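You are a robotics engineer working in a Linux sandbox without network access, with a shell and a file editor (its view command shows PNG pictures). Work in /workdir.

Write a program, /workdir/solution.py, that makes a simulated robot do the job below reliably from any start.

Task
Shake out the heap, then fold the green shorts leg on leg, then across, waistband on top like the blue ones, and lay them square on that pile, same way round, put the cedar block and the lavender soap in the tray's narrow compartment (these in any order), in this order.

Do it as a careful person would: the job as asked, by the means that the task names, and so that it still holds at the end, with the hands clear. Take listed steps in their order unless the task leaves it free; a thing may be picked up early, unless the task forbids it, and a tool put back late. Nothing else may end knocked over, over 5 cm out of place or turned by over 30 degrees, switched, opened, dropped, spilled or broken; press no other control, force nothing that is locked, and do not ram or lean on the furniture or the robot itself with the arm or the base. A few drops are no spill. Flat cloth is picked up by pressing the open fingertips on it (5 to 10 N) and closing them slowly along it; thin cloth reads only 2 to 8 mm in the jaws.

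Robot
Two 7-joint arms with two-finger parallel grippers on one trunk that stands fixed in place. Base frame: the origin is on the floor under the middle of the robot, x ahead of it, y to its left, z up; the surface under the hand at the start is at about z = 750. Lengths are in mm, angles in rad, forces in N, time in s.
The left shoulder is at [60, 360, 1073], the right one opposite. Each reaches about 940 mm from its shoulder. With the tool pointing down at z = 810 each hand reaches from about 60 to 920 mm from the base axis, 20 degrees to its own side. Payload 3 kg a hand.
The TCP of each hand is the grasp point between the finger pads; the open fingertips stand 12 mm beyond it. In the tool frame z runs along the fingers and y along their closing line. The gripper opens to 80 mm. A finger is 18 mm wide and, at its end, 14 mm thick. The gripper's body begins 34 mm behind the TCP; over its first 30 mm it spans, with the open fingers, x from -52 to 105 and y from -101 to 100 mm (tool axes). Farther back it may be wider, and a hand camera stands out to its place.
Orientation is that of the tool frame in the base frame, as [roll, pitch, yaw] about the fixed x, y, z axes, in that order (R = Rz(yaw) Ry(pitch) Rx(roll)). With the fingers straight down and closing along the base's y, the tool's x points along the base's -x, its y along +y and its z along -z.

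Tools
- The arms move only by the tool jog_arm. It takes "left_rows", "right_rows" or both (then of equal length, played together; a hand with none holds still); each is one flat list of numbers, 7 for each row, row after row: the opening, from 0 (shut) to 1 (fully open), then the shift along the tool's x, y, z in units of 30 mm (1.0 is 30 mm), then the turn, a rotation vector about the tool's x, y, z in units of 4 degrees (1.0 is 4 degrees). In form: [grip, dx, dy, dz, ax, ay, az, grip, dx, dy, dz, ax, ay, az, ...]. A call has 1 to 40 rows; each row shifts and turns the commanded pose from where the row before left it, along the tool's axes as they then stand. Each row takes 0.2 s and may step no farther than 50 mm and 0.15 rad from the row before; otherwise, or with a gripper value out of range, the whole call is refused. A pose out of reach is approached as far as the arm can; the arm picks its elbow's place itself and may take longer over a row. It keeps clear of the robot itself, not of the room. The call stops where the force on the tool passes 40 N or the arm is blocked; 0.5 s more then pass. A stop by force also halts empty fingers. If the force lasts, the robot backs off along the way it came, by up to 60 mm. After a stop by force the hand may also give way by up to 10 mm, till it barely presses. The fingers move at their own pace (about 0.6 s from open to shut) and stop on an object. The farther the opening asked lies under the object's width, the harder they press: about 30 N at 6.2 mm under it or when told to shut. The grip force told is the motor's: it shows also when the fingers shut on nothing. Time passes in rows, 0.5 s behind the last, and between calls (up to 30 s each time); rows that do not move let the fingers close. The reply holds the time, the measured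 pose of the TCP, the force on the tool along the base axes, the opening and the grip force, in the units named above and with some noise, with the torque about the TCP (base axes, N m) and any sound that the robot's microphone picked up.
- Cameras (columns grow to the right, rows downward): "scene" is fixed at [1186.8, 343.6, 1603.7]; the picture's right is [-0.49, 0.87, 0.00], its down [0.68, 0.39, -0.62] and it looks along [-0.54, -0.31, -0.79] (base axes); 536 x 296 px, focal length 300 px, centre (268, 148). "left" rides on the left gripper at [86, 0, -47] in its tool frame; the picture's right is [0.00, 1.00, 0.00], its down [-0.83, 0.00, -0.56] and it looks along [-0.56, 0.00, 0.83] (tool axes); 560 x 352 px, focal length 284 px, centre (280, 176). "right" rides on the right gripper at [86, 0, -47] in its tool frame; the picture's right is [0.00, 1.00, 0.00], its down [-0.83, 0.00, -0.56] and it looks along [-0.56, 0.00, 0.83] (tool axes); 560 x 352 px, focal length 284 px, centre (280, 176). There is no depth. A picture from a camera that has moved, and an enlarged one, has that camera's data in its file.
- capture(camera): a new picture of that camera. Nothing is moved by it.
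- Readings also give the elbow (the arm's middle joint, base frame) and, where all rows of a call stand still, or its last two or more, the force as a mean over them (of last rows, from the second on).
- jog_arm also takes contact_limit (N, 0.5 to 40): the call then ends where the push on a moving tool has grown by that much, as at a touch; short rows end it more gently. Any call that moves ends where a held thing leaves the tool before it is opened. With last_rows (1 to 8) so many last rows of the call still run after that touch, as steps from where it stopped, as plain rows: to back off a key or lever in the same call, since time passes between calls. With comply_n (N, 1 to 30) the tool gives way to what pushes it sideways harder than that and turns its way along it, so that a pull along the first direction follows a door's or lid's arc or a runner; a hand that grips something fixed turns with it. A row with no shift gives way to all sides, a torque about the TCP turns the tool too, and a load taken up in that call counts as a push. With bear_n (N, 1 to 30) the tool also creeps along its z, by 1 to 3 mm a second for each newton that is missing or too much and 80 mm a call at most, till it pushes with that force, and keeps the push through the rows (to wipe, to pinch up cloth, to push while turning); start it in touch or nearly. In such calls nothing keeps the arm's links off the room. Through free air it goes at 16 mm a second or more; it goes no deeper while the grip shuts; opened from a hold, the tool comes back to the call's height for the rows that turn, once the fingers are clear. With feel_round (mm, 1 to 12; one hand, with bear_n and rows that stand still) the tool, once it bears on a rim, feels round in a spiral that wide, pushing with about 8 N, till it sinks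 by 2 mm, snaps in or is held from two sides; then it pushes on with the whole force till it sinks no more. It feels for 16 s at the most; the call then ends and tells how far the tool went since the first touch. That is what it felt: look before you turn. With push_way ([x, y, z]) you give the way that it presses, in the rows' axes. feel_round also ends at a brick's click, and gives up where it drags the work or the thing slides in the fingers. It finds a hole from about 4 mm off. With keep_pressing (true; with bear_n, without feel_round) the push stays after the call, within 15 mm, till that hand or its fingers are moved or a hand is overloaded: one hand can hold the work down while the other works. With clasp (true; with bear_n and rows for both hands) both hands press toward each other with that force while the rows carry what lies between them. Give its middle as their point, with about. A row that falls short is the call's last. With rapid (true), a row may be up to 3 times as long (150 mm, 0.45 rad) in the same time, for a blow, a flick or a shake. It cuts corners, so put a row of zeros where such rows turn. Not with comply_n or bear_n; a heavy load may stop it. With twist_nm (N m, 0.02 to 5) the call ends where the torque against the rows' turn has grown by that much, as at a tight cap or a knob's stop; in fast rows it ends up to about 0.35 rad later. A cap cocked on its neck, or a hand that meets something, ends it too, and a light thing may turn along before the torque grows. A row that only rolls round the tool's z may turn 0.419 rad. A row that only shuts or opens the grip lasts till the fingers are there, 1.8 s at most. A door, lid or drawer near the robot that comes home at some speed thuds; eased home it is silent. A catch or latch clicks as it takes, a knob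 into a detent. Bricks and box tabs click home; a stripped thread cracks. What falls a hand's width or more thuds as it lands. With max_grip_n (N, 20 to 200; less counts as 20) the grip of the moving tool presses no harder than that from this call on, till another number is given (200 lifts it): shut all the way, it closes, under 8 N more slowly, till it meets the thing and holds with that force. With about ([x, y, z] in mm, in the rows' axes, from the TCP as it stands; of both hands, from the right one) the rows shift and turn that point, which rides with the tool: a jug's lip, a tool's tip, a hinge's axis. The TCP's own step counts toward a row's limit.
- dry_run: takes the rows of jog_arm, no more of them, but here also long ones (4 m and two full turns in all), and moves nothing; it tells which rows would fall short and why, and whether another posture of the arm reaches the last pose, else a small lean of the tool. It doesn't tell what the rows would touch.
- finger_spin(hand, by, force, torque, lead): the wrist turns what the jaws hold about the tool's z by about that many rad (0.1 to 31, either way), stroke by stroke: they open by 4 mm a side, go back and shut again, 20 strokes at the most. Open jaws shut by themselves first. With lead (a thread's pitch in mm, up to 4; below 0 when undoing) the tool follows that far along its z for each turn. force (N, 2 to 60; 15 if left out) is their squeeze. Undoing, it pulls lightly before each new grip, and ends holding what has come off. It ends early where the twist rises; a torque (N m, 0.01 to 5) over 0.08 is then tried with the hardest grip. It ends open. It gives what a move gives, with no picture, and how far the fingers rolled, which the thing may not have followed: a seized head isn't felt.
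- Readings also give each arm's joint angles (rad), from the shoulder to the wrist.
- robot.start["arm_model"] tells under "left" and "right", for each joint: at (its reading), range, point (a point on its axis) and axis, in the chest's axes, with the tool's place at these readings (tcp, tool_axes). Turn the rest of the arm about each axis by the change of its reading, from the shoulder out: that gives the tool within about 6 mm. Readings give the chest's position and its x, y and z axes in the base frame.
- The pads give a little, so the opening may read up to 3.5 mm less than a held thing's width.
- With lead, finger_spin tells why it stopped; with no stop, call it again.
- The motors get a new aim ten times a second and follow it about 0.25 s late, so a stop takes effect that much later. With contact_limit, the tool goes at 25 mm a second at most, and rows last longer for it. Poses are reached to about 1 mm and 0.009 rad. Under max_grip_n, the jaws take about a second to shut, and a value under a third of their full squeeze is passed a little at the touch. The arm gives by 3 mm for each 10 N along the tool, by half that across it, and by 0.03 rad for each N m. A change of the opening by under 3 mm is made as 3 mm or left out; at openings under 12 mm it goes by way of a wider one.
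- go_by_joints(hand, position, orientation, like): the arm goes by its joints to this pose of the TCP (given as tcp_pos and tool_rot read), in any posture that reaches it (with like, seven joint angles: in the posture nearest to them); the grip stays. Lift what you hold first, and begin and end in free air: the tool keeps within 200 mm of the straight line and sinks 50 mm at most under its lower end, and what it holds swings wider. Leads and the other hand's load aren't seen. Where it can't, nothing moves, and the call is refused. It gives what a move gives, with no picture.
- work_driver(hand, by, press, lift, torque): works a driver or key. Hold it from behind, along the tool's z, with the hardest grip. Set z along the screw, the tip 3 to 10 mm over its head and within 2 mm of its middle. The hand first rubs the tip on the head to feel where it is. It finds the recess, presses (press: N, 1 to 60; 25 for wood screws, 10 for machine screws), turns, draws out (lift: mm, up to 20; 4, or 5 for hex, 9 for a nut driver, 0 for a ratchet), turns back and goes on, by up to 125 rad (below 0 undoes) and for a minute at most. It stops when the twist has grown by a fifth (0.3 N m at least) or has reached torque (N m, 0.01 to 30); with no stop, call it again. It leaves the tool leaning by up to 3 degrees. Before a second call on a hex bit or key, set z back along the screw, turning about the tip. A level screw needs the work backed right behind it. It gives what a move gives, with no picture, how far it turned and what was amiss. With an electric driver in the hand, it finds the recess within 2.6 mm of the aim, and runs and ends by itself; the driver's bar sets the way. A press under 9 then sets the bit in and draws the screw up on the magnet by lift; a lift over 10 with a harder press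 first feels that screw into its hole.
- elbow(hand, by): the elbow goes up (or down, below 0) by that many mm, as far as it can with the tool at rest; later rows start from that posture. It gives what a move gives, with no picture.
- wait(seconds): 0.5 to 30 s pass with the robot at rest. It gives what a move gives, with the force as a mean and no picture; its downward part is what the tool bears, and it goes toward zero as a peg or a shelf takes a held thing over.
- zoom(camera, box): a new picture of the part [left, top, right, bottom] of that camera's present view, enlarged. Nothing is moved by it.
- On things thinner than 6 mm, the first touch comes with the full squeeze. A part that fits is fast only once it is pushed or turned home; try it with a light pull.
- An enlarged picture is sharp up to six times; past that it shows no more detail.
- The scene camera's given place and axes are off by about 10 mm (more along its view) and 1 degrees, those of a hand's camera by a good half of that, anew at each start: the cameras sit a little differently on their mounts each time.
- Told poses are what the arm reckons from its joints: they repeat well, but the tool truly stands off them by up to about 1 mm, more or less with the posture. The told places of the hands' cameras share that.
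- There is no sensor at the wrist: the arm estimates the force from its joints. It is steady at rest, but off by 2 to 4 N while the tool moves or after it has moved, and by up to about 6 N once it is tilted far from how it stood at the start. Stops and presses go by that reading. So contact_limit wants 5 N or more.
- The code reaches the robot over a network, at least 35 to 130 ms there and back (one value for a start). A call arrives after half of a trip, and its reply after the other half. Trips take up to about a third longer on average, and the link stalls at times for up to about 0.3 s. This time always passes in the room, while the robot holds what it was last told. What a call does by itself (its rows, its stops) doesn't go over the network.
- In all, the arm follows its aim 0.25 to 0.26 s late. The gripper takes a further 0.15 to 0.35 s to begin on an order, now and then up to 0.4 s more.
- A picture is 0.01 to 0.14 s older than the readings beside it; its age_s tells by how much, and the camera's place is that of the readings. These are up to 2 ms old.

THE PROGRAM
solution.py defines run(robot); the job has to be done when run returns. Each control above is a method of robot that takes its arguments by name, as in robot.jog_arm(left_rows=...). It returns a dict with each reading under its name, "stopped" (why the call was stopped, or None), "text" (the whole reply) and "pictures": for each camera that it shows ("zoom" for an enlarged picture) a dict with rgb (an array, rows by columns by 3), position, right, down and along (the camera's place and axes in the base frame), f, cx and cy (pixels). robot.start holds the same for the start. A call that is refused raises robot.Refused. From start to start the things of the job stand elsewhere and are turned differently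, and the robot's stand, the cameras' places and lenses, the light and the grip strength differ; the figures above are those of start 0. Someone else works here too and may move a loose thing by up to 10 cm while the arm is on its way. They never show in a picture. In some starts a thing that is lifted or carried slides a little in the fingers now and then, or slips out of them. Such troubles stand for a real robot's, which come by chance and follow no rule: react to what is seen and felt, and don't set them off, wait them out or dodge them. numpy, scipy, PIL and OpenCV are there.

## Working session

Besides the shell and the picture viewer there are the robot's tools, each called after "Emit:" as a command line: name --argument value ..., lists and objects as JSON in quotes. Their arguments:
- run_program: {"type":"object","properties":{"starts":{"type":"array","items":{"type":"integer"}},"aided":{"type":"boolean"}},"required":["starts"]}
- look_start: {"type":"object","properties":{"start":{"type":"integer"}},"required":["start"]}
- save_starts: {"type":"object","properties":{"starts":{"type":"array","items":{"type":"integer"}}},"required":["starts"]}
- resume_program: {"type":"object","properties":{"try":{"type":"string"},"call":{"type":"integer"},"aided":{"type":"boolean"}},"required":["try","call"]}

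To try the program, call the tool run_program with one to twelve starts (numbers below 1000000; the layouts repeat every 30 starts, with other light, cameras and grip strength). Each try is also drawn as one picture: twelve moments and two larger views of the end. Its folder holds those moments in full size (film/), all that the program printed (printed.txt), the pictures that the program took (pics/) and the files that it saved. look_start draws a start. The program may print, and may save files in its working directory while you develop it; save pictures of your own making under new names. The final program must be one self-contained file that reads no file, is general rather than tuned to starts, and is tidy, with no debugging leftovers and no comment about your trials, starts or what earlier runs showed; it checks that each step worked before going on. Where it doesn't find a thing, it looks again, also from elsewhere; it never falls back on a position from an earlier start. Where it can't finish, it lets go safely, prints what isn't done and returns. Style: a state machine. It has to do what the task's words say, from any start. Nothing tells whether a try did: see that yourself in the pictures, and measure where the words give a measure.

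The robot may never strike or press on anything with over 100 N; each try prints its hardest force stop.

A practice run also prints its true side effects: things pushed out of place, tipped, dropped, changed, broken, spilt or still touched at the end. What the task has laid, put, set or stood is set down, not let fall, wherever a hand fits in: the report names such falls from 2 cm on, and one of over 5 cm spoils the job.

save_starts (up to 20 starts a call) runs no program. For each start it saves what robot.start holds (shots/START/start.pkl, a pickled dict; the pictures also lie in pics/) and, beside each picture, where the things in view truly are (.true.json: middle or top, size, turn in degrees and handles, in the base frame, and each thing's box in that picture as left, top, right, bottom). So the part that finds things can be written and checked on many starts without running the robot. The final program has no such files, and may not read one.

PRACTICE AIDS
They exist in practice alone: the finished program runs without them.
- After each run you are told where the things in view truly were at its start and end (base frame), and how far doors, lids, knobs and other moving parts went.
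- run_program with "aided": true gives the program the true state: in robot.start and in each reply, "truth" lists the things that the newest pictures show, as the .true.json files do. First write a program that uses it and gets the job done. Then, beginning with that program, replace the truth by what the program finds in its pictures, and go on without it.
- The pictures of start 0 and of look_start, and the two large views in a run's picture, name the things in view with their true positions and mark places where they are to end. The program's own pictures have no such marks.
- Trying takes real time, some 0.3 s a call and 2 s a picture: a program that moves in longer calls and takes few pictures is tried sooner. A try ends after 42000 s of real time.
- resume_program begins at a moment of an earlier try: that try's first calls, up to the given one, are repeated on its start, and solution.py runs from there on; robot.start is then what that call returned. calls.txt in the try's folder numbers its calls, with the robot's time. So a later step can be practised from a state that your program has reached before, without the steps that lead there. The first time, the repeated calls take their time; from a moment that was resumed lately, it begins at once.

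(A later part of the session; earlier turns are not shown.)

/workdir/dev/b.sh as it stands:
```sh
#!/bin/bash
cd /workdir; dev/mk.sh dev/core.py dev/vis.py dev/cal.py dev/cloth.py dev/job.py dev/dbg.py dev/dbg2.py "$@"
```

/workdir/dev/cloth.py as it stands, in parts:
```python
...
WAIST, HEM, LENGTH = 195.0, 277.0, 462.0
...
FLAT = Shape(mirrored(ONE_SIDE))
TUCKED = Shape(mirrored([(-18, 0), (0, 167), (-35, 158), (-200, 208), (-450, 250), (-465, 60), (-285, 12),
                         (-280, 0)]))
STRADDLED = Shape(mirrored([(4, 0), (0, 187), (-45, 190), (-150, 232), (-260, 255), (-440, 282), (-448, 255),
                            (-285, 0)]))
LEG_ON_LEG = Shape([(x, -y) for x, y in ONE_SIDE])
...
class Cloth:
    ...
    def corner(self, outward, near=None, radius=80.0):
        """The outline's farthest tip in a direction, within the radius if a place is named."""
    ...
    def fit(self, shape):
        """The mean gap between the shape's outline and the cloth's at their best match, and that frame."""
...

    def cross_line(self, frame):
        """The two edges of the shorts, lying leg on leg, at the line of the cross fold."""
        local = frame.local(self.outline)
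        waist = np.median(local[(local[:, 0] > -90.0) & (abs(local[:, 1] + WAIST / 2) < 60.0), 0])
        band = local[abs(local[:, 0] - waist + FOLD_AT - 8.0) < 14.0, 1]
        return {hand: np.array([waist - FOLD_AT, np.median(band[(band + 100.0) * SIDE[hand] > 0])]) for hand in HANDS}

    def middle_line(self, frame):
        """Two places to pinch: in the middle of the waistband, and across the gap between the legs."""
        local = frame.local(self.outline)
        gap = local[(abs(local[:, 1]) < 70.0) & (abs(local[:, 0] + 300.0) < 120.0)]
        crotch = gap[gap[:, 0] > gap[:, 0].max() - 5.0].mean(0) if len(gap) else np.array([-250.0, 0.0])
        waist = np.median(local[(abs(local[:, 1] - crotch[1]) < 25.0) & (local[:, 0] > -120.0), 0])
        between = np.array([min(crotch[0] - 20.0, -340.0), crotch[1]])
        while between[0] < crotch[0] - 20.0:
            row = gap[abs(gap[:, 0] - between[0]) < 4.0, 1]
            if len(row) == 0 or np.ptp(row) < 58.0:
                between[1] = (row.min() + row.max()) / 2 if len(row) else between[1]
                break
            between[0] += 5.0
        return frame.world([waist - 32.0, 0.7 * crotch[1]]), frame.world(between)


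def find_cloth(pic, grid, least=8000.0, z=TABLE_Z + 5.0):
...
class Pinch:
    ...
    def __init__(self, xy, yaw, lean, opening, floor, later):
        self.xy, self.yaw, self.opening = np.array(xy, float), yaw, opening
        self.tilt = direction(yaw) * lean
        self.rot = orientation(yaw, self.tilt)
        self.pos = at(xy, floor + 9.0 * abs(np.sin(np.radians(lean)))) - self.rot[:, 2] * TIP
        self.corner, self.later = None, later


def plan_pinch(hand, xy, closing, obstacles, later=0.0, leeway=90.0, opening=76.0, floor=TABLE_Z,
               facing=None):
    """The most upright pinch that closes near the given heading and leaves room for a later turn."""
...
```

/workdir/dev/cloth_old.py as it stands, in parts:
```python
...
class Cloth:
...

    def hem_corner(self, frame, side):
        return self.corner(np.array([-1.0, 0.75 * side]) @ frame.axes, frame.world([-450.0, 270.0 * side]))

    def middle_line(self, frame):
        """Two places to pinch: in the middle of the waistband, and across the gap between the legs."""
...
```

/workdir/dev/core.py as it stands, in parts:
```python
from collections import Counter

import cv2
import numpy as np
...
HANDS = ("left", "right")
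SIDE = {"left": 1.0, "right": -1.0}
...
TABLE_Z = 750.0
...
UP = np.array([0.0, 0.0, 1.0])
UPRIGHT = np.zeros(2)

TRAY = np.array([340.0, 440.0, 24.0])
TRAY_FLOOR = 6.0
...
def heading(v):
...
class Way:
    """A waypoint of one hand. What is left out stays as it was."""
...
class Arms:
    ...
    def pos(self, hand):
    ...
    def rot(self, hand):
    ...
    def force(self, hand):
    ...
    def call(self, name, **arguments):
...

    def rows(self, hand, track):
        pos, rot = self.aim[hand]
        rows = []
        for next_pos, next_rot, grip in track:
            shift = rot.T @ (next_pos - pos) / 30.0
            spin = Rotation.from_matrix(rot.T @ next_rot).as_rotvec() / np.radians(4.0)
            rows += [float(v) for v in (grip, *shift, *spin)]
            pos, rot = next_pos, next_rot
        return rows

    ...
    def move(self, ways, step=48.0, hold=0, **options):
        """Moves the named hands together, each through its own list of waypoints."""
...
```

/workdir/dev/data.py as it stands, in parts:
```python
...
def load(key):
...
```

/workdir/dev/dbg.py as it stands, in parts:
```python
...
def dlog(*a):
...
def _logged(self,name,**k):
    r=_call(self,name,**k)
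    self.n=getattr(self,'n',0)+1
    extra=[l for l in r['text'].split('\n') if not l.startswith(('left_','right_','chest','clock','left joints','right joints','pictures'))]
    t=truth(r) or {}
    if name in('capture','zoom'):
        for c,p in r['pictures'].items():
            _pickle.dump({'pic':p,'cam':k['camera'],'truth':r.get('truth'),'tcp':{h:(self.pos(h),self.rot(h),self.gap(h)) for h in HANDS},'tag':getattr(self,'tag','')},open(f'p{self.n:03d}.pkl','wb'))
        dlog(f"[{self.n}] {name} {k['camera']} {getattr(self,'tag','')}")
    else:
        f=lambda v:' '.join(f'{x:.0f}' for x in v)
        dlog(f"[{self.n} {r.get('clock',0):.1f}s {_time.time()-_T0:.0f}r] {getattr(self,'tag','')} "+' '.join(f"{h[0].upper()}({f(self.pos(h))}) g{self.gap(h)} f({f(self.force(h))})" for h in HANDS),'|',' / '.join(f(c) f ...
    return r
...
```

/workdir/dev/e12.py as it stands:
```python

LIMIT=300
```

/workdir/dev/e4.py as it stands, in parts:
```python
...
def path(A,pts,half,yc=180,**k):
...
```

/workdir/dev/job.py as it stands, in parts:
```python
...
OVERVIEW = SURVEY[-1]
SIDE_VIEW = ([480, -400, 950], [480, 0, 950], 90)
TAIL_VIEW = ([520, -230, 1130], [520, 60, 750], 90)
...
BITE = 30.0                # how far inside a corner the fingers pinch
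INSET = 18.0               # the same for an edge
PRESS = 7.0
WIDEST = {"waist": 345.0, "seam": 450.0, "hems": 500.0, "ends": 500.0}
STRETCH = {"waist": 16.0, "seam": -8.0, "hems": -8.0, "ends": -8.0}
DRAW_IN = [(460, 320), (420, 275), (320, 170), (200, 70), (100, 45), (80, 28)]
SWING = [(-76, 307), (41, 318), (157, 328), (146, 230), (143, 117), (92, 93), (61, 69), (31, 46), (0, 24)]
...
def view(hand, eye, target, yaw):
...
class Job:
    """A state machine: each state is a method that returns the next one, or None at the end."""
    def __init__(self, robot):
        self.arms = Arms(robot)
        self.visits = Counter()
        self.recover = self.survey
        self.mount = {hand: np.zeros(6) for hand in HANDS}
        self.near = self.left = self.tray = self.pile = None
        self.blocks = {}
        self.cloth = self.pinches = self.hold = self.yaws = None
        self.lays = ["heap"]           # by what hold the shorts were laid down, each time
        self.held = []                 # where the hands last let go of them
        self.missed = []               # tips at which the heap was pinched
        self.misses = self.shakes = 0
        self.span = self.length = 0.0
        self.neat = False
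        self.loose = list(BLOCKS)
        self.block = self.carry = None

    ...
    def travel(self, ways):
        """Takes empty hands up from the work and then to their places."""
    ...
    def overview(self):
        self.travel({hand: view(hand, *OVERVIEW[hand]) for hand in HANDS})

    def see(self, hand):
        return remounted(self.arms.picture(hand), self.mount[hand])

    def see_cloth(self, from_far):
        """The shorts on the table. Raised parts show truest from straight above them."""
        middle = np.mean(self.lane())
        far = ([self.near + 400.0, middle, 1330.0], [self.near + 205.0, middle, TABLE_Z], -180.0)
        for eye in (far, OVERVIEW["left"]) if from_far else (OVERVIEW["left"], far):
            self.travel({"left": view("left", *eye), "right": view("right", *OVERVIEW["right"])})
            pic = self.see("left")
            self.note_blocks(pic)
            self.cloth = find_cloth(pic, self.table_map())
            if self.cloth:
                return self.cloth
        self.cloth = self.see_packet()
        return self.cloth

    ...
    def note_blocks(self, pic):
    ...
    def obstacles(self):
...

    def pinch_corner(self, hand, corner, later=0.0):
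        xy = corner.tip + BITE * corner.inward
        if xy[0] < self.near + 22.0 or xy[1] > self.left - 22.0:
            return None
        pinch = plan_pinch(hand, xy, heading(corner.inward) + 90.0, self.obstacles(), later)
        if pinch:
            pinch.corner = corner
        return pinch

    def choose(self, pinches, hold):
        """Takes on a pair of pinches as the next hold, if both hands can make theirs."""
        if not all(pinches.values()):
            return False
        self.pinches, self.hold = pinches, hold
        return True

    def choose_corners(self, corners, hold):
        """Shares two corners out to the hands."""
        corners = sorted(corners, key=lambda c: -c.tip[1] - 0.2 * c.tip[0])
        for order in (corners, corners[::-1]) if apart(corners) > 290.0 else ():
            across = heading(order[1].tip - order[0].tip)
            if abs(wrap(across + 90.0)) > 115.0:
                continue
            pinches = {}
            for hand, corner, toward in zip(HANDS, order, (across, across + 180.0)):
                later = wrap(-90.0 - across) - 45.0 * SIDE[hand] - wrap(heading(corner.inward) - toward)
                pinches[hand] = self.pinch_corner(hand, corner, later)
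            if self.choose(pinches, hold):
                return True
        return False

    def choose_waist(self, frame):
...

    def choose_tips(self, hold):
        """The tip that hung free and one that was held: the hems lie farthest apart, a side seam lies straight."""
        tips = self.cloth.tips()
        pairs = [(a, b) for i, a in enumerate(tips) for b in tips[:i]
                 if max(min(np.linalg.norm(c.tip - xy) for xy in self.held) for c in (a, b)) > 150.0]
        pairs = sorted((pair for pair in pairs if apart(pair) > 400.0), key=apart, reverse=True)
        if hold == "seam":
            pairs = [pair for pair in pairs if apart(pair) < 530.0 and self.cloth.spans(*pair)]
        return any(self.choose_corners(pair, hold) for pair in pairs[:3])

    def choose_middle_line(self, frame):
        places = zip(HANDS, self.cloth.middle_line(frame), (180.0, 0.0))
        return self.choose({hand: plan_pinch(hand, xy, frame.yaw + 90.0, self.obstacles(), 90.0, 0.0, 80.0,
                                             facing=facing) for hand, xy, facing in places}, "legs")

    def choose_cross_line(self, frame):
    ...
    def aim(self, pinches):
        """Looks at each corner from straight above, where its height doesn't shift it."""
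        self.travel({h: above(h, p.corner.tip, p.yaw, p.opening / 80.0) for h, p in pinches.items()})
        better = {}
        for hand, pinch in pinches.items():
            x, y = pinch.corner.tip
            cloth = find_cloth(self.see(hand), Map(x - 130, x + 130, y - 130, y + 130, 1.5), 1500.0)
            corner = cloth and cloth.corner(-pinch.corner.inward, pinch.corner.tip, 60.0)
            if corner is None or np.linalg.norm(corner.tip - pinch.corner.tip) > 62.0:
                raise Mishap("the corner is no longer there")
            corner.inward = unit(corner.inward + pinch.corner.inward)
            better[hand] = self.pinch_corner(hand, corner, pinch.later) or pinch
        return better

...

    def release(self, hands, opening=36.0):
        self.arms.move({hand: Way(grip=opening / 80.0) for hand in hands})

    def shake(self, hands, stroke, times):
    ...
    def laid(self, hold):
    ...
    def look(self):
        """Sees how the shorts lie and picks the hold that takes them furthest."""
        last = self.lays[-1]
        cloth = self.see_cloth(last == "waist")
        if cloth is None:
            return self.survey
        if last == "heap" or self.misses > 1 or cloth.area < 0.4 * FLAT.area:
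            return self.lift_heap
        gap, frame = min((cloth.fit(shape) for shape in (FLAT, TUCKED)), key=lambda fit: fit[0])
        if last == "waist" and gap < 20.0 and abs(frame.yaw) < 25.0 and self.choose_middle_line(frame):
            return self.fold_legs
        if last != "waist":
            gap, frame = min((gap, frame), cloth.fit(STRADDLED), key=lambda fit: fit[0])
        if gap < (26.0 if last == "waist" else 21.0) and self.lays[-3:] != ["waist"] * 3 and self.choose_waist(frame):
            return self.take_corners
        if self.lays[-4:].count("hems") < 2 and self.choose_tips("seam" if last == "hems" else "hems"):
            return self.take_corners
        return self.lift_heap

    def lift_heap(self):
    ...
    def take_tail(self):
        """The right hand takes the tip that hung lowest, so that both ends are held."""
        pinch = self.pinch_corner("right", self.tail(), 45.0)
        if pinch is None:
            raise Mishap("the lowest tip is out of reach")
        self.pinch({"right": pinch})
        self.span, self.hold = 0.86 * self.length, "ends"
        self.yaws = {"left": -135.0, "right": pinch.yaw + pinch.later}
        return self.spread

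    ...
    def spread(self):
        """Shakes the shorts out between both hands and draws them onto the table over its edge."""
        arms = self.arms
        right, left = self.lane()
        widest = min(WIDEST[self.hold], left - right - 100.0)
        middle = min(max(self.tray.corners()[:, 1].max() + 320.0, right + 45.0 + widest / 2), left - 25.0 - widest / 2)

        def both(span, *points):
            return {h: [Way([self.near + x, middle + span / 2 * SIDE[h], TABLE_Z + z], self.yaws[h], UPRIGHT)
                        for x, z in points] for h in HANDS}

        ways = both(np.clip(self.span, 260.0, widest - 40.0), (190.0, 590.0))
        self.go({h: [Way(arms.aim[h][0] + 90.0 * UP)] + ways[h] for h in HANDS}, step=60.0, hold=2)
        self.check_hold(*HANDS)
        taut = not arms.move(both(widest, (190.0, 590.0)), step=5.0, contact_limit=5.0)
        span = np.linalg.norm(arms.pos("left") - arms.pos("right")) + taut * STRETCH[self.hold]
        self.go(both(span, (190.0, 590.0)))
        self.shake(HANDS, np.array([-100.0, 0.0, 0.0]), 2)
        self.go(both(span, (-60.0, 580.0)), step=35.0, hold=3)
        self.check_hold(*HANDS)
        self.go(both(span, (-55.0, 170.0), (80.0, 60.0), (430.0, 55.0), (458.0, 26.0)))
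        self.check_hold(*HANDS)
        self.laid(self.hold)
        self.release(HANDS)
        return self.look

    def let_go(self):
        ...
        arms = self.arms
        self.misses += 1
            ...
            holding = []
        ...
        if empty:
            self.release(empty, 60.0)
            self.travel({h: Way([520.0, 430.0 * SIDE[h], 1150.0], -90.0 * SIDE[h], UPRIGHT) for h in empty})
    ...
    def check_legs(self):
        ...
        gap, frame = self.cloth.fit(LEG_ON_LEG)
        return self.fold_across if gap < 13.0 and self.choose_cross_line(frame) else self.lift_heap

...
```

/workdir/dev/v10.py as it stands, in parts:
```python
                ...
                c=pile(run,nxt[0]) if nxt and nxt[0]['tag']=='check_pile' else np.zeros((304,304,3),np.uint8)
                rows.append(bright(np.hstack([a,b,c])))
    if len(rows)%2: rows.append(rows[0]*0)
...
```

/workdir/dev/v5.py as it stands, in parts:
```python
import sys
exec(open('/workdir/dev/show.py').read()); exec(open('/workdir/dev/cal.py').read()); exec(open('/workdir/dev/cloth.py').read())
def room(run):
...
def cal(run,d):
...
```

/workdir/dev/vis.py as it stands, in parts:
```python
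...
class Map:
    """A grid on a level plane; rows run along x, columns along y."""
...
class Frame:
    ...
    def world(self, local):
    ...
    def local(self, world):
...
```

View /workdir/dev/v.png

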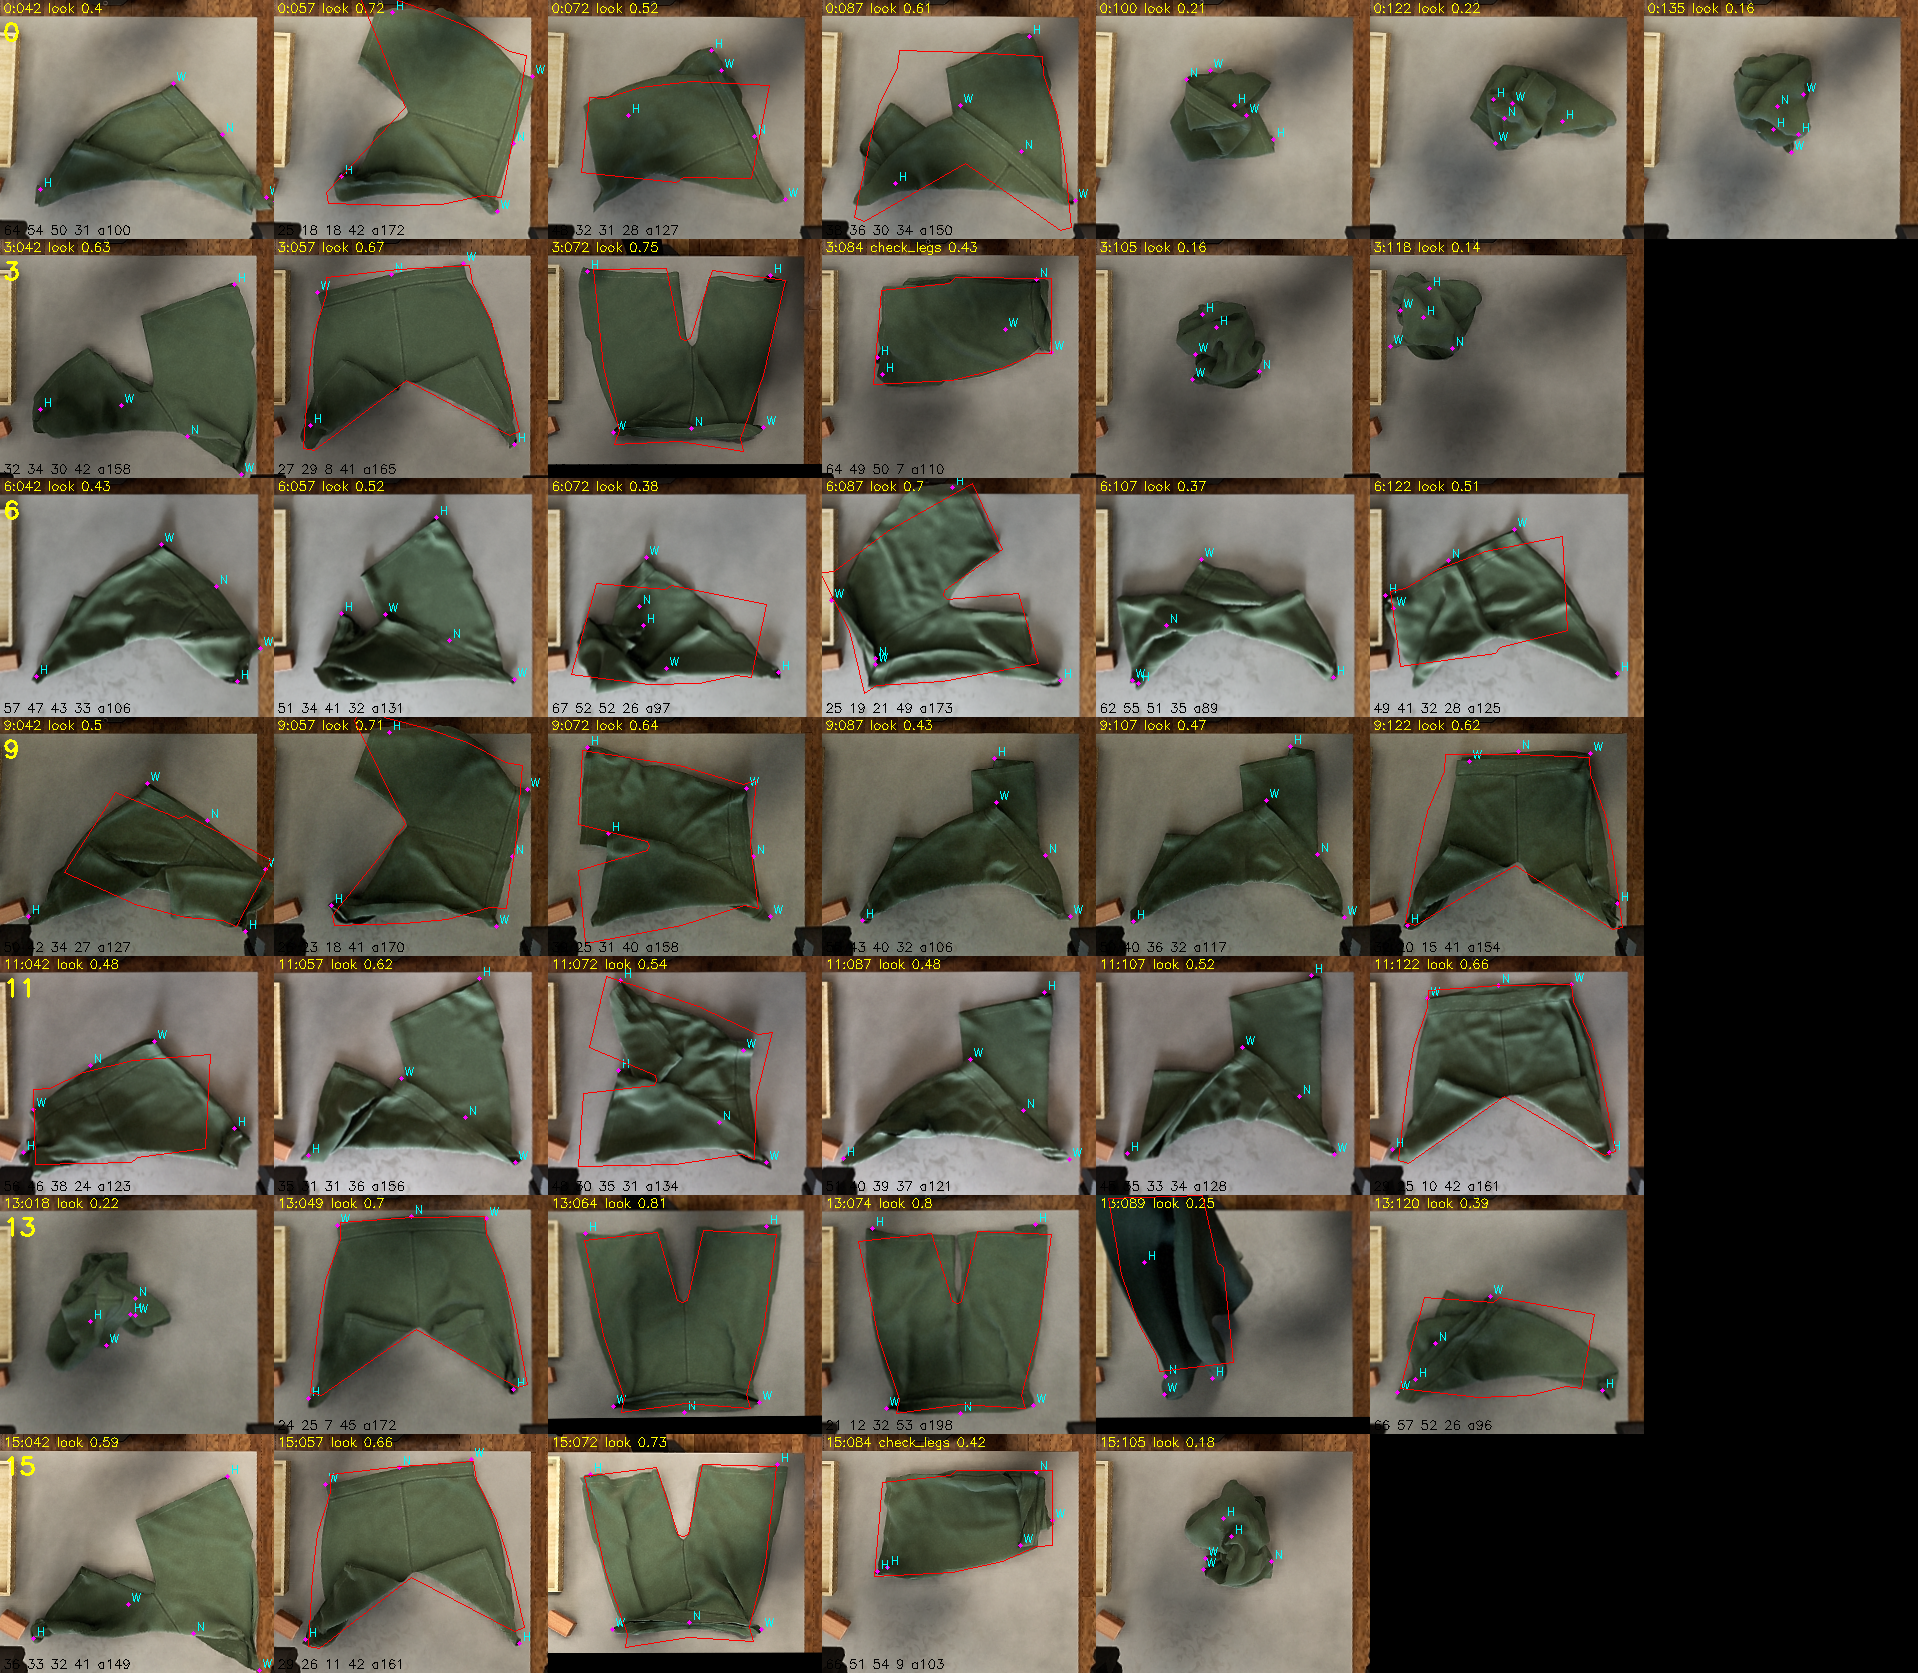

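```bash
cd /workdir; sed -i 's/rows.append(bright(np.hstack(\[a,b,c\])))/rows.append(bright(np.hstack([a[:304,:400],b[:304,:456],c[:304,:304]])))/' dev/v10.py; python3 dev/v10.py 019 1 2 3 5 12 14 15 && echo ok
```

```text
ok
```

View /workdir/dev/v.png

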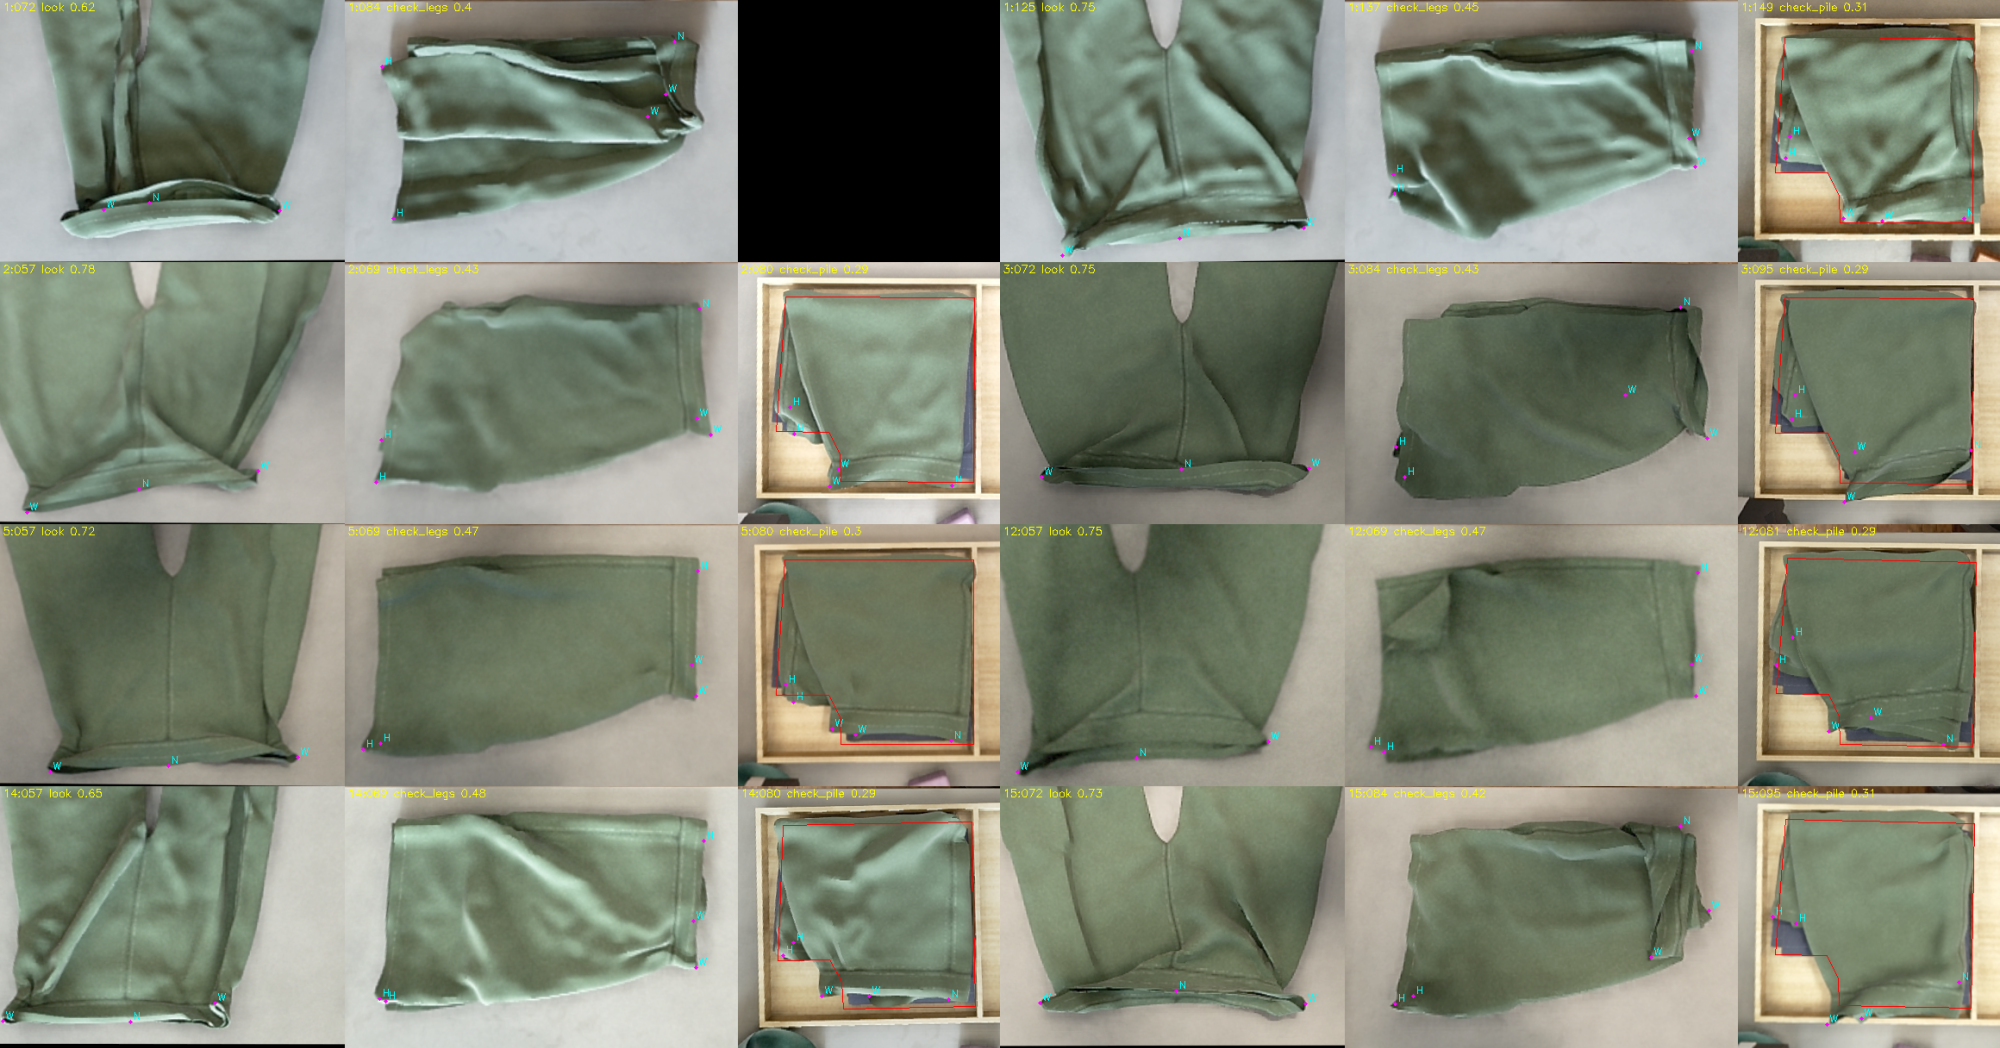

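```bash
cd /workdir; cat > dev/ww.py <<'E'
import re,sys,numpy as np
tr=sys.argv[1]
def parse(l):
    m=re.match(r'\[(\d+) \S+ \S+\] (\S+) L\(([^)]*)\) g(\S+) f\(([^)]*)\) R\(([^)]*)\) g(\S+) f\(([^)]*)\) \| ([-\d /]*?) ([01]\.\d+) ',l)
    if not m: return None
    v=lambda s:np.array(s.split(),float)
    return dict(n=int(m[1]),tag=m[2],P=[v(m[3]),v(m[6])],g=(float(m[4]),float(m[7])),F=[v(m[5]),v(m[8])],C=[v(x) for x in m[9].split('/')],open=m[10])
for s in sys.argv[2:]:
    L=open(f'/workdir/runs/{tr}_start{s}/log.txt').read().split('\n')
    for i,l in enumerate(L):
        if '-> take_corners waist' in l:
            R=[p for p in map(parse,L[i:i+26]) if p]; T=[p for p in R if p['tag']=='take_corners']; S=[p for p in R if p['tag']=='spread'][:7]
            if len(S)<7 or len(T)<4: print(s,'incomplete'); continue
            b=T[2]; W=b['C'][2:4]; out=[]
            for h in (0,1):
                k=int(np.argmin([np.linalg.norm((w-b['P'][h])[:2]) for w in W])); u=(W[1-k]-W[k])[:2]; u/=np.linalg.norm(u); d=np.array([-u[1],u[0]]); d*=np.sign(d@(np.mean(b['C'][:2],0)-W[k])[:2])
                o=(b['P'][h]-W[k])[:2]; out.append(f"({o@u:.0f},{o@d:.0f}) z{W[k][2]-750:.0f} g{S[0]['g'][h]}")
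            e=S[4]; mid=(e['P'][0]+e['P'][1])/2; f=S[5]; mf=(f['P'][0]+f['P'][1])/2; z=S[6]
            print(s,T[0]['n'],*out,'span',round(np.linalg.norm(e['P'][0]-e['P'][1])),'F',e['F'][1][1],'N hang',(e['C'][4]-mid)[[0,2]].round(),'N laid',(f['C'][4]-mf)[[0,2]].round(),'free',(z['C'][4]-mf)[[0,2]].round())
E
python3 dev/ww.py 019 1 2 3 5 9 11 12 13 14 15; python3 dev/ww.py 015 4 5 7 8 10 23; grep -h -A1 'fit LEG' runs/019_start*/log.txt | grep -o '[0-9.]*$' | tr '\n' ' '
```

```text
1 58 (29,18) z25 g4.6 (-32,-8) z1 g9.1 span 260 F 18.0 N hang [-17. -21.] N laid [-19. -17.] free [-29.  -8.]
1 111 (22,14) z29 g3.4 (22,22) z27 g6.1 span 301 F 11.0 N hang [-14. -10.] N laid [-10.  -5.] free [-1.  7.]
2 43 (37,20) z12 g6.3 (28,14) z15 g4.1 span 301 F 9.0 N hang [-18.  -8.] N laid [-13.   1.] free [ 8. -8.]
3 58 (25,25) z8 g4.7 (23,23) z10 g3.1 span 323 F 13.0 N hang [-12. -22.] N laid [-14. -18.] free [-18.   0.]
5 43 (23,19) z7 g5.3 (19,19) z18 g4.2 span 308 F 13.0 N hang [-15. -10.] N laid [-12.  -8.] free [-32.  16.]
9 123 (30,19) z13 g4.5 (-7,17) z3 g8.0 span 279 F 15.0 N hang [-19. -10.] N laid [-16.  -1.] free [-14.   7.]
11 123 (28,18) z12 g4.0 (23,22) z10 g5.0 span 313 F 15.0 N hang [-22. -18.] N laid [-19. -24.] free [-30. -18.]
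12 43 (23,21) z14 g3.0 (23,25) z8 g5.4 span 320 F 6.0 N hang [-19. -11.] N laid [-18.   0.] free [18. -5.]
13 50 (27,23) z15 g3.6 (23,22) z8 g4.7 span 326 F 18.0 N hang [-10. -24.] N laid [-12. -20.] free [-24. -14.]
13 75 (30,17) z24 g3.6 (26,27) z30 g6.1 span 324 F 13.0 N hang [ 30. -29.] N laid [ 34. -23.] free [ 36. -19.]
14 43 (-20,3) z6 g7.8 (20,20) z16 g3.1 span 268 F 14.0 N hang [-17.  -9.] N laid [-16.  -6.] free [-35.  -2.]
15 58 (26,25) z12 g3.8 (24,24) z6 g5.1 span 315 F 14.0 N hang [-15. -11.] N laid [-12.  -8.] free [-16.   4.]
89.63 97440.0 90.7 109960.0 89.97 115800.0 87.82 117984.0 90.01 103244.0 88.32 108520.0 89.99 109736.0 89.63 118236.0 
```

```bash
cd /workdir; python3 - <<'E'
def sub(p,*pairs):
    s=open(p).read()
    for a,b in pairs:
        assert s.count(a)==1,(p,a,s.count(a)); s=s.replace(a,b)
    open(p,'w').write(s)
sub('dev/core.py',
('UPRIGHT = np.zeros(2)\n','UPRIGHT = np.zeros(2)\nEASY_POSTURE = [0.0, 0.0, 0.0, 2.0, 0.0, 1.0, 0.0]\n'),
('''    def rows(self, hand, track):''','''    def unwind(self, hand):
        """Over many moves the shoulder's joints wind up against each other; this takes them back."""
        joints = self.last[hand + "_joint angles"]
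        if max(abs(joints[0]), abs(joints[2])) > 0.9:
            with suppress(self.robot.Refused):
                self.call("go_by_joints", hand=hand, position=list(self.last[hand + "_tcp_pos"]),
                          orientation=list(self.last[hand + "_tool_rot"]), like=EASY_POSTURE)
                self.aim[hand] = self.pos(hand), self.rot(hand)

    def rows(self, hand, track):'''),
('from collections import Counter\n','from collections import Counter\nfrom contextlib import suppress\n'))
sub('dev/cloth.py',
('''    def cross_line(self, frame):''','''    def hem_corner(self, frame, side):
        return self.corner(np.array([-1.0, 0.75 * side]) @ frame.axes, frame.world([-450.0, 260.0 * side]))

    def cross_line(self, frame):'''),
('''        """Two places to pinch: in the middle of the waistband, and across the gap between the legs."""''',
 '''        """Where to pinch the waistband's middle and the gap between the legs; None if the band is rolled over."""'''),
('''        between = np.array([min(crotch''','''        if waist - crotch[0] < 250.0:
            return None
        between = np.array([min(crotch'''),
('self.corner, self.later = None, later','self.later, self.corner, self.bite = later, None, 0.0'))
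sub('dev/job.py',
('''STRETCH = {"waist": 16.0, "seam": -8.0, "hems": -8.0, "ends": -8.0}
''','''TENSION = 8.0              # keeps both layers of the waistband together; more rolls it over
'''),
('''INSET = 18.0               # the same for an edge
''','''WAIST_BITE = 25.0
INSET = 18.0               # how far inside an edge they pinch
'''),
('self.cloth = self.pinches = self.hold = self.yaws = None','self.cloth = self.pinches = self.hold = self.yaws = self.apex = None'),
('''        self.travel({hand: view(hand, *OVERVIEW[hand]) for hand in HANDS})
''','''        self.travel({hand: view(hand, *OVERVIEW[hand]) for hand in HANDS})
        self.unwind()

    def unwind(self):
        for hand in HANDS:
            if self.arms.pos(hand)[2] > TABLE_Z + 300.0:
                self.arms.unwind(hand)
'''),
('''            pic = self.see("left")
            self.note_blocks(pic)''','''            self.unwind()
            pic = self.see("left")
            self.note_blocks(pic)'''),
('''    def pinch_corner(self, hand, corner, later=0.0):
        xy = corner.tip + BITE * corner.inward
        if xy[0] < self.near + 22.0 or xy[1] > self.left - 22.0:
            return None
        pinch = plan_pinch(hand, xy, heading(corner.inward) + 90.0, self.obstacles(), later)
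        if pinch:
            pinch.corner = corner
        return pinch
''','''    def pinch_corner(self, hand, corner, later=0.0, bite=BITE):
        """A pinch just inside the corner, or deeper where the table's edge or a thing is too near."""
        for deeper in (0.0, 10.0, 20.0):
            xy = corner.tip + (bite + deeper) * corner.inward
            on_table = xy[0] > self.near + 22.0 and xy[1] < self.left - 22.0
            pinch = on_table and plan_pinch(hand, xy, heading(corner.inward) + 90.0, self.obstacles(), later)
            if pinch:
                pinch.corner, pinch.bite = corner, bite
                return pinch
        return None
'''),
('''        self.pinches, self.hold = pinches, hold
''','''        self.pinches, self.hold, self.apex = pinches, hold, None
'''),
('pinches[hand] = self.pinch_corner(hand, corner, later)','pinches[hand] = self.pinch_corner(hand, corner, later, WAIST_BITE if hold == "waist" else BITE)'),
('''    def choose_tips(self, hold):''','''    def choose_hems(self, frame):
        return self.choose_corners([self.cloth.hem_corner(frame, side) for side in (1, -1)], "hems")

    def choose_tips(self, hold):'''),
('''        tips = self.cloth.tips()
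        pairs = [(a, b) for i, a in enumerate(tips) for b in tips[:i]
                 if max(min(np.linalg.norm(c.tip - xy) for xy in self.held) for c in (a, b)) > 150.0]
''','''        def freedom(corner):
            return min(np.linalg.norm(corner.tip - xy) for xy in self.held)

        tips = self.cloth.tips()
        pairs = [(a, b) for i, a in enumerate(tips) for b in tips[:i] if max(freedom(a), freedom(b)) > 150.0]
'''),
('''        return any(self.choose_corners(pair, hold) for pair in pairs[:3])
''','''        if not any(self.choose_corners(pair, hold) for pair in pairs[:3]):
            return False
        self.apex = max(HANDS, key=lambda hand: freedom(self.pinches[hand].corner))
        return True
'''),
('''        places = zip(HANDS, self.cloth.middle_line(frame), (180.0, 0.0))
        return self.choose({hand: plan_pinch(hand, xy, frame.yaw + 90.0, self.obstacles(), 90.0, 0.0, 80.0,
                                             facing=facing) for hand, xy, facing in places}, "legs")
''','''        line = self.cloth.middle_line(frame)
        return line is not None and self.choose(
            {hand: plan_pinch(hand, xy, frame.yaw + 90.0, self.obstacles(), 90.0, 0.0, 80.0, facing=facing)
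             for hand, xy, facing in zip(HANDS, line, (180.0, 0.0))}, "legs")
'''),
('self.pinch_corner(hand, corner, pinch.later) or pinch','self.pinch_corner(hand, corner, pinch.later, pinch.bite) or pinch'),
('''    def release(self, hands, opening=36.0):
        self.arms.move({hand: Way(grip=opening / 80.0) for hand in hands})
''','''    def release(self, hands, opening=36.0, rise=0.0):
        self.arms.move({hand: Way(self.arms.aim[hand][0] + rise * UP, grip=opening / 80.0) for hand in hands})
'''),
('''        gap, frame = min((cloth.fit(shape) for shape in (FLAT, TUCKED)), key=lambda fit: fit[0])
        if last == "waist" and gap < 20.0 and abs(frame.yaw) < 25.0 and self.choose_middle_line(frame):
            return self.fold_legs
        if last != "waist":
            gap, frame = min((gap, frame), cloth.fit(STRADDLED), key=lambda fit: fit[0])
        if gap < (26.0 if last == "waist" else 21.0) and self.lays[-3:] != ["waist"] * 3 and self.choose_waist(frame):
            return self.take_corners
        if self.lays[-4:].count("hems") < 2 and self.choose_tips("seam" if last == "hems" else "hems"):
            return self.take_corners
        return self.lift_heap
''','''        shapes = (FLAT, TUCKED) if last == "waist" else (FLAT, TUCKED, STRADDLED)
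        gap, frame = min((cloth.fit(shape) for shape in shapes), key=lambda fit: fit[0])
        if last == "waist":
            if gap < 19.0 and abs(frame.yaw) < 25.0 and self.choose_middle_line(frame):
                return self.fold_legs
            chosen = gap < 30.0 and self.choose_hems(frame)
        elif gap < 21.0:
            chosen = self.choose_waist(frame) or self.choose_hems(frame)
        else:
            twisted = last == "hems" and gap < 28.0 and abs(frame.yaw) > 155.0
            chosen = twisted and self.choose_tips("seam")
        stuck = self.lays[-3:] == ["hems"] * 3
        return self.take_corners if chosen or not stuck and self.choose_tips("hems") else self.lift_heap
'''),
('self.span, self.hold = 0.86 * self.length, "ends"','self.span, self.hold, self.apex = 0.86 * self.length, "ends", None'),
('''        span = np.linalg.norm(arms.pos("left") - arms.pos("right")) + taut * STRETCH[self.hold]
''','''        tension = (arms.force("right") - arms.force("left"))[1] / 2
        stretch = np.clip(1.8 * (TENSION - tension), 0.0, 12.0) if self.hold == "waist" else -8.0
        span = np.linalg.norm(arms.pos("left") - arms.pos("right")) + taut * stretch
        if self.apex and span < LENGTH:
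            # Held along a side seam, the shorts hang out beyond the hand that has the waistband.
            middle = np.clip(middle - 55.0 * SIDE[self.apex], right + 45.0 + span / 2, left - 25.0 - span / 2)
'''),
('''        self.laid(self.hold)
        self.release(HANDS)
''','''        self.laid(self.hold)
        self.release(HANDS)
        arms.move({hand: Way(arms.aim[hand][0] + [35.0, 0.0, 25.0]) for hand in HANDS}, step=25.0)
'''),
('self.release(empty, 60.0)','self.release(empty, 60.0, 8.0)'),
('''        return self.fold_across if gap < 13.0 and self.choose_cross_line(frame) else self.lift_heap''',
'''        smooth = gap < 9.5 and self.cloth.area > 0.96 * LEG_ON_LEG.area
        return self.fold_across if smooth and self.choose_cross_line(frame) else self.lift_heap'''))
sub('dev/dbg.py',("""    extra=[l for l in r['text'].split('\\n') if not l.startswith((""","""    if name=='go_by_joints' or name=='capture' and getattr(self,'tag','') in('look','check_legs','check_pile'): dlog('  % joints',name,*[np.round(self.last[h+'_joint angles'],1) for h in HANDS])
    extra=[l for l in r['text'].split('\\n') if not l.startswith(('stops so far',"""))
E
cat > dev/e13.py <<'E'

def run(robot):
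    job=Job(robot); A=job.arms; job.near=340.; A.tag='dry'
    def J(t): dlog('  %',t,A.last['clock'],*[np.round(A.last[h+'_joint angles'],1) for h in HANDS])
    job.overview(); J('first')
    for i in range(5):
        job.travel({'left':Way(np.array([600,200,950.]),20.,UPRIGHT)})
        A.move({"left":Way(np.array([490,-10,1460.]),-90.,UPRIGHT),"right":view("right",*SIDE_VIEW)},step=75.)
        A.move({"left":[Way(np.array([490,-10,1300.])),Way(np.array([560,362,1100.]))],"right":[Way(),view("right",*TAIL_VIEW)]})
        job.travel({'right':Way(np.array([550,60,950.]),70.,UPRIGHT)})
        both=lambda *ps:{h:[Way(np.array([340+x,190+240*SIDE[h],750.+z]),-135.*SIDE[h],UPRIGHT) for x,z in ps] for h in HANDS}
        A.move(both((190,590),(-60,580),(-55,200),(80,200),(458,200))); J('laid')
        job.travel({h:view(h,*OVERVIEW[h]) for h in HANDS}); J('over')
        if i!=2: job.unwind(); J('unwound')
E
dev/b.sh dev/e13.py; python3 - <<'E'
import sys; sys.path.insert(0,'/workdir/dev')
exec(open('/workdir/dev/v5.py').read().split("if __name__")[0])
print(LEG_ON_LEG.area*.96)
for s,n in((1,72),(1,125),(2,57),(3,72),(5,57),(12,57),(13,64),(14,57),(15,72)):
    run=f'019_start{s}'; d=cal(run,pickle.load(open(f'/workdir/runs/{run}/p{n:03d}.pkl','rb'))); r=room(run)
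    c=find_cloth(d['pic'],Map(r['near']-60,r['near']+720,r['tray'][1]-150,r['left']+80,2.0)); g,f=min((c.fit(x) for x in(FLAT,TUCKED)),key=lambda x:x[0])
    l=f.local(c.outline); gap=l[(abs(l[:,1])<70)&(abs(l[:,0]+300)<120)]; cr=gap[gap[:,0]>gap[:,0].max()-5].mean(0); w=np.median(l[(abs(l[:,1]-cr[1])<25)&(l[:,0]>-120),0])
    print(s,n,round(g),round(w-cr[0]),'len',round(w-np.percentile(l[:,0],3)),[c.hem_corner(f,k).tip.round() for k in(1,-1)])
E
```

```text
103136.15999999999
1 72 19 239 len 430 [array([385., 416.]), array([403., -10.])]
1 125 5 276 len 461 [array([358., 419.]), array([400., -73.])]
2 57 13 262 len 437 [array([401., 416.]), array([ 380., -142.])]
3 72 14 239 len 425 [array([408., 445.]), array([376., -80.])]
5 57 7 274 len 459 [array([392., 409.]), array([388., -72.])]
12 57 11 272 len 457 [array([369., 415.]), array([404., -82.])]
13 64 12 286 len 476 [array([380., 429.]), array([400., -94.])]
14 57 18 277 len 470 [array([368., 332.]), array([390., -73.])]
15 72 11 234 len 416 [array([384., 447.]), array([412., -81.])]
```

Emit:
run_program --starts '[0]'

```text
start 0: the program ran to its end; ended at 121 s after 35 calls; force stops 0; side effects: none; picture: runs/020_start0/film.png
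truly, at the start (base frame, mm): green shorts middle [586.0, 105.0, 781.0], its own corners (two of the hem, then the upper outer ends) [[633.0, 90.0, 751.0], [623.0, 213.0, 751.0], [514.0, 226.0, 755.0], [488.0, 66.0, 752.0]], the middle of its top edge [561.0, 175.0, 751.0], 19% lying open; cedar block middle [776.0, -199.0, 761.0], turned -108.0 degrees; tray's narrow compartment top [552.0, -178.0, 756.0], turned -92.0 degrees; lavender soap middle [777.0, -335.0, 762.0], turned -93.0 degrees; folded blue shorts middle [545.0, -392.0, 780.0], turned -92.0 degrees; pine linen tray middle [545.0, -347.0, 762.0], turned -92.0 degrees; folded blue shorts middle [528.0, -402.0, 764.0], turned -93.0 degrees
truly, at the end (base frame, mm): green shorts middle [586.0, 105.0, 781.0], its own corners (two of the hem, then the upper outer ends) [[633.0, 90.0, 751.0], [623.0, 213.0, 751.0], [514.0, 226.0, 755.0], [488.0, 66.0, 752.0]], the middle of its top edge [561.0, 175.0, 751.0], 19% lying open; cedar block middle [776.0, -199.0, 761.0], turned -108.0 degrees; tray's narrow compartment top [552.0, -178.0, 756.0], turned -92.0 degrees; lavender soap middle [777.0, -335.0, 762.0], turned -93.0 degrees; folded blue shorts middle [545.0, -392.0, 780.0], turned -92.0 degrees; folded blue shorts middle [528.0, -402.0, 764.0], turned -93.0 degrees; pine linen tray middle [545.0, -347.0, 762.0], turned -92.0 degrees
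```

```bash
cd /workdir; d=$(ls -d runs/020_start0); grep '%\|OFF' $d/log.txt | cut -c1-150
```

```text
  % first 1.4 [ 0.2 -0.3  0.1  1.8  0.1  1.8  0.4] [ 0.  -0.  -0.   1.9  0.   1.6  0. ]
  % laid 19.8 [ 0.1  0.7 -0.2  1.3  0.2  1.1 -2.5] [ 0.2  0.9  0.4  1.  -0.3  1.1 -1.8]
  % over 23.2 [ 0.5 -0.2 -0.2  1.8  0.1  1.8  0.4] [-0.1 -0.   0.1  1.9  0.   1.6  0. ]
  % unwound 23.2 [ 0.5 -0.2 -0.2  1.8  0.1  1.8  0.4] [-0.1 -0.   0.1  1.9  0.   1.6  0. ]
  % laid 42.7 [ 0.3  0.8 -0.6  1.3  0.5  1.2 -2.7] [ 0.1  1.   0.5  1.  -0.5  1.1 -1.8]
  % over 46.1 [ 1.1 -0.3 -0.6  1.8 -0.1  1.8  0.5] [-0.2 -0.   0.2  1.9  0.   1.6  0. ]
  % joints go_by_joints [ 0.6 -0.3 -0.2  1.8  0.   1.8  0.4] [-0.2 -0.   0.2  1.9  0.   1.6  0. ]
  % unwound 48.5 [ 0.6 -0.3 -0.2  1.8  0.   1.8  0.4] [-0.2 -0.   0.2  1.9  0.   1.6  0. ]
  % laid 66.8 [ 0.3  0.8 -0.6  1.3  0.5  1.2 -2.7] [ 0.   1.   0.7  1.1 -0.6  1.2 -1.7]
  % over 69.6 [ 1.2 -0.3 -0.6  1.8 -0.1  1.8  0.6] [-0.5 -0.1  0.5  1.9  0.   1.6  0. ]
  % laid 87.5 [ 2.4 -1.1 -2.   1.2 -1.   1.4 -2. ] [-2.3 -1.1  2.2  1.   0.9  1.2 -2.3]
  % over 90.8 [ 1.4 -0.4 -0.8  1.8 -0.2  1.8  0.6] [-1.7 -0.8  1.3  1.9  0.6  1.9 -0.6]
  % joints go_by_joints [ 0.6 -0.2 -0.2  1.8  0.   1.8  0.4] [-1.7 -0.8  1.3  1.9  0.6  1.9 -0.6]
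  % joints go_by_joints [ 0.6 -0.2 -0.2  1.8  0.   1.8  0.4] [ 0.  -0.1  0.   1.9  0.   1.6  0. ]
  % unwound 97.3 [ 0.6 -0.2 -0.2  1.8  0.   1.8  0.4] [ 0.  -0.1  0.   1.9  0.   1.6  0. ]
  % laid 114.6 [ 0.3  0.8 -0.6  1.3  0.5  1.2 -2.7] [ 0.2  0.9  0.4  1.  -0.3  1.1 -1.8]
  % over 118.0 [ 1.2 -0.3 -0.7  1.8 -0.1  1.8  0.5] [-0.1 -0.   0.1  1.9  0.   1.6  0. ]
  % joints go_by_joints [ 0.6 -0.3 -0.2  1.8  0.   1.8  0.4] [-0.1 -0.   0.1  1.9  0.   1.6  0. ]
  % unwound 120.5 [ 0.6 -0.3 -0.2  1.8  0.   1.8  0.4] [-0.1 -0.   0.1  1.9  0.   1.6  0. ]
```

```bash
cd /workdir; sed -i 's/abs(joints\[2\])) > 0.9:/abs(joints[2])) > 0.8:/' dev/core.py; dev/b.sh dev/e12m.py; NEAR=-40 timeout 500 python3 dev/mock.py 1 2>&1 | grep -v WRIST | cut -c1-200 | tail -5; grep -c MISHAP /tmp/mock/log.txt; dev/b.sh dev/e12.py
```

```text
The job is done.
clock 345.9999999999999 calls 203
0
```

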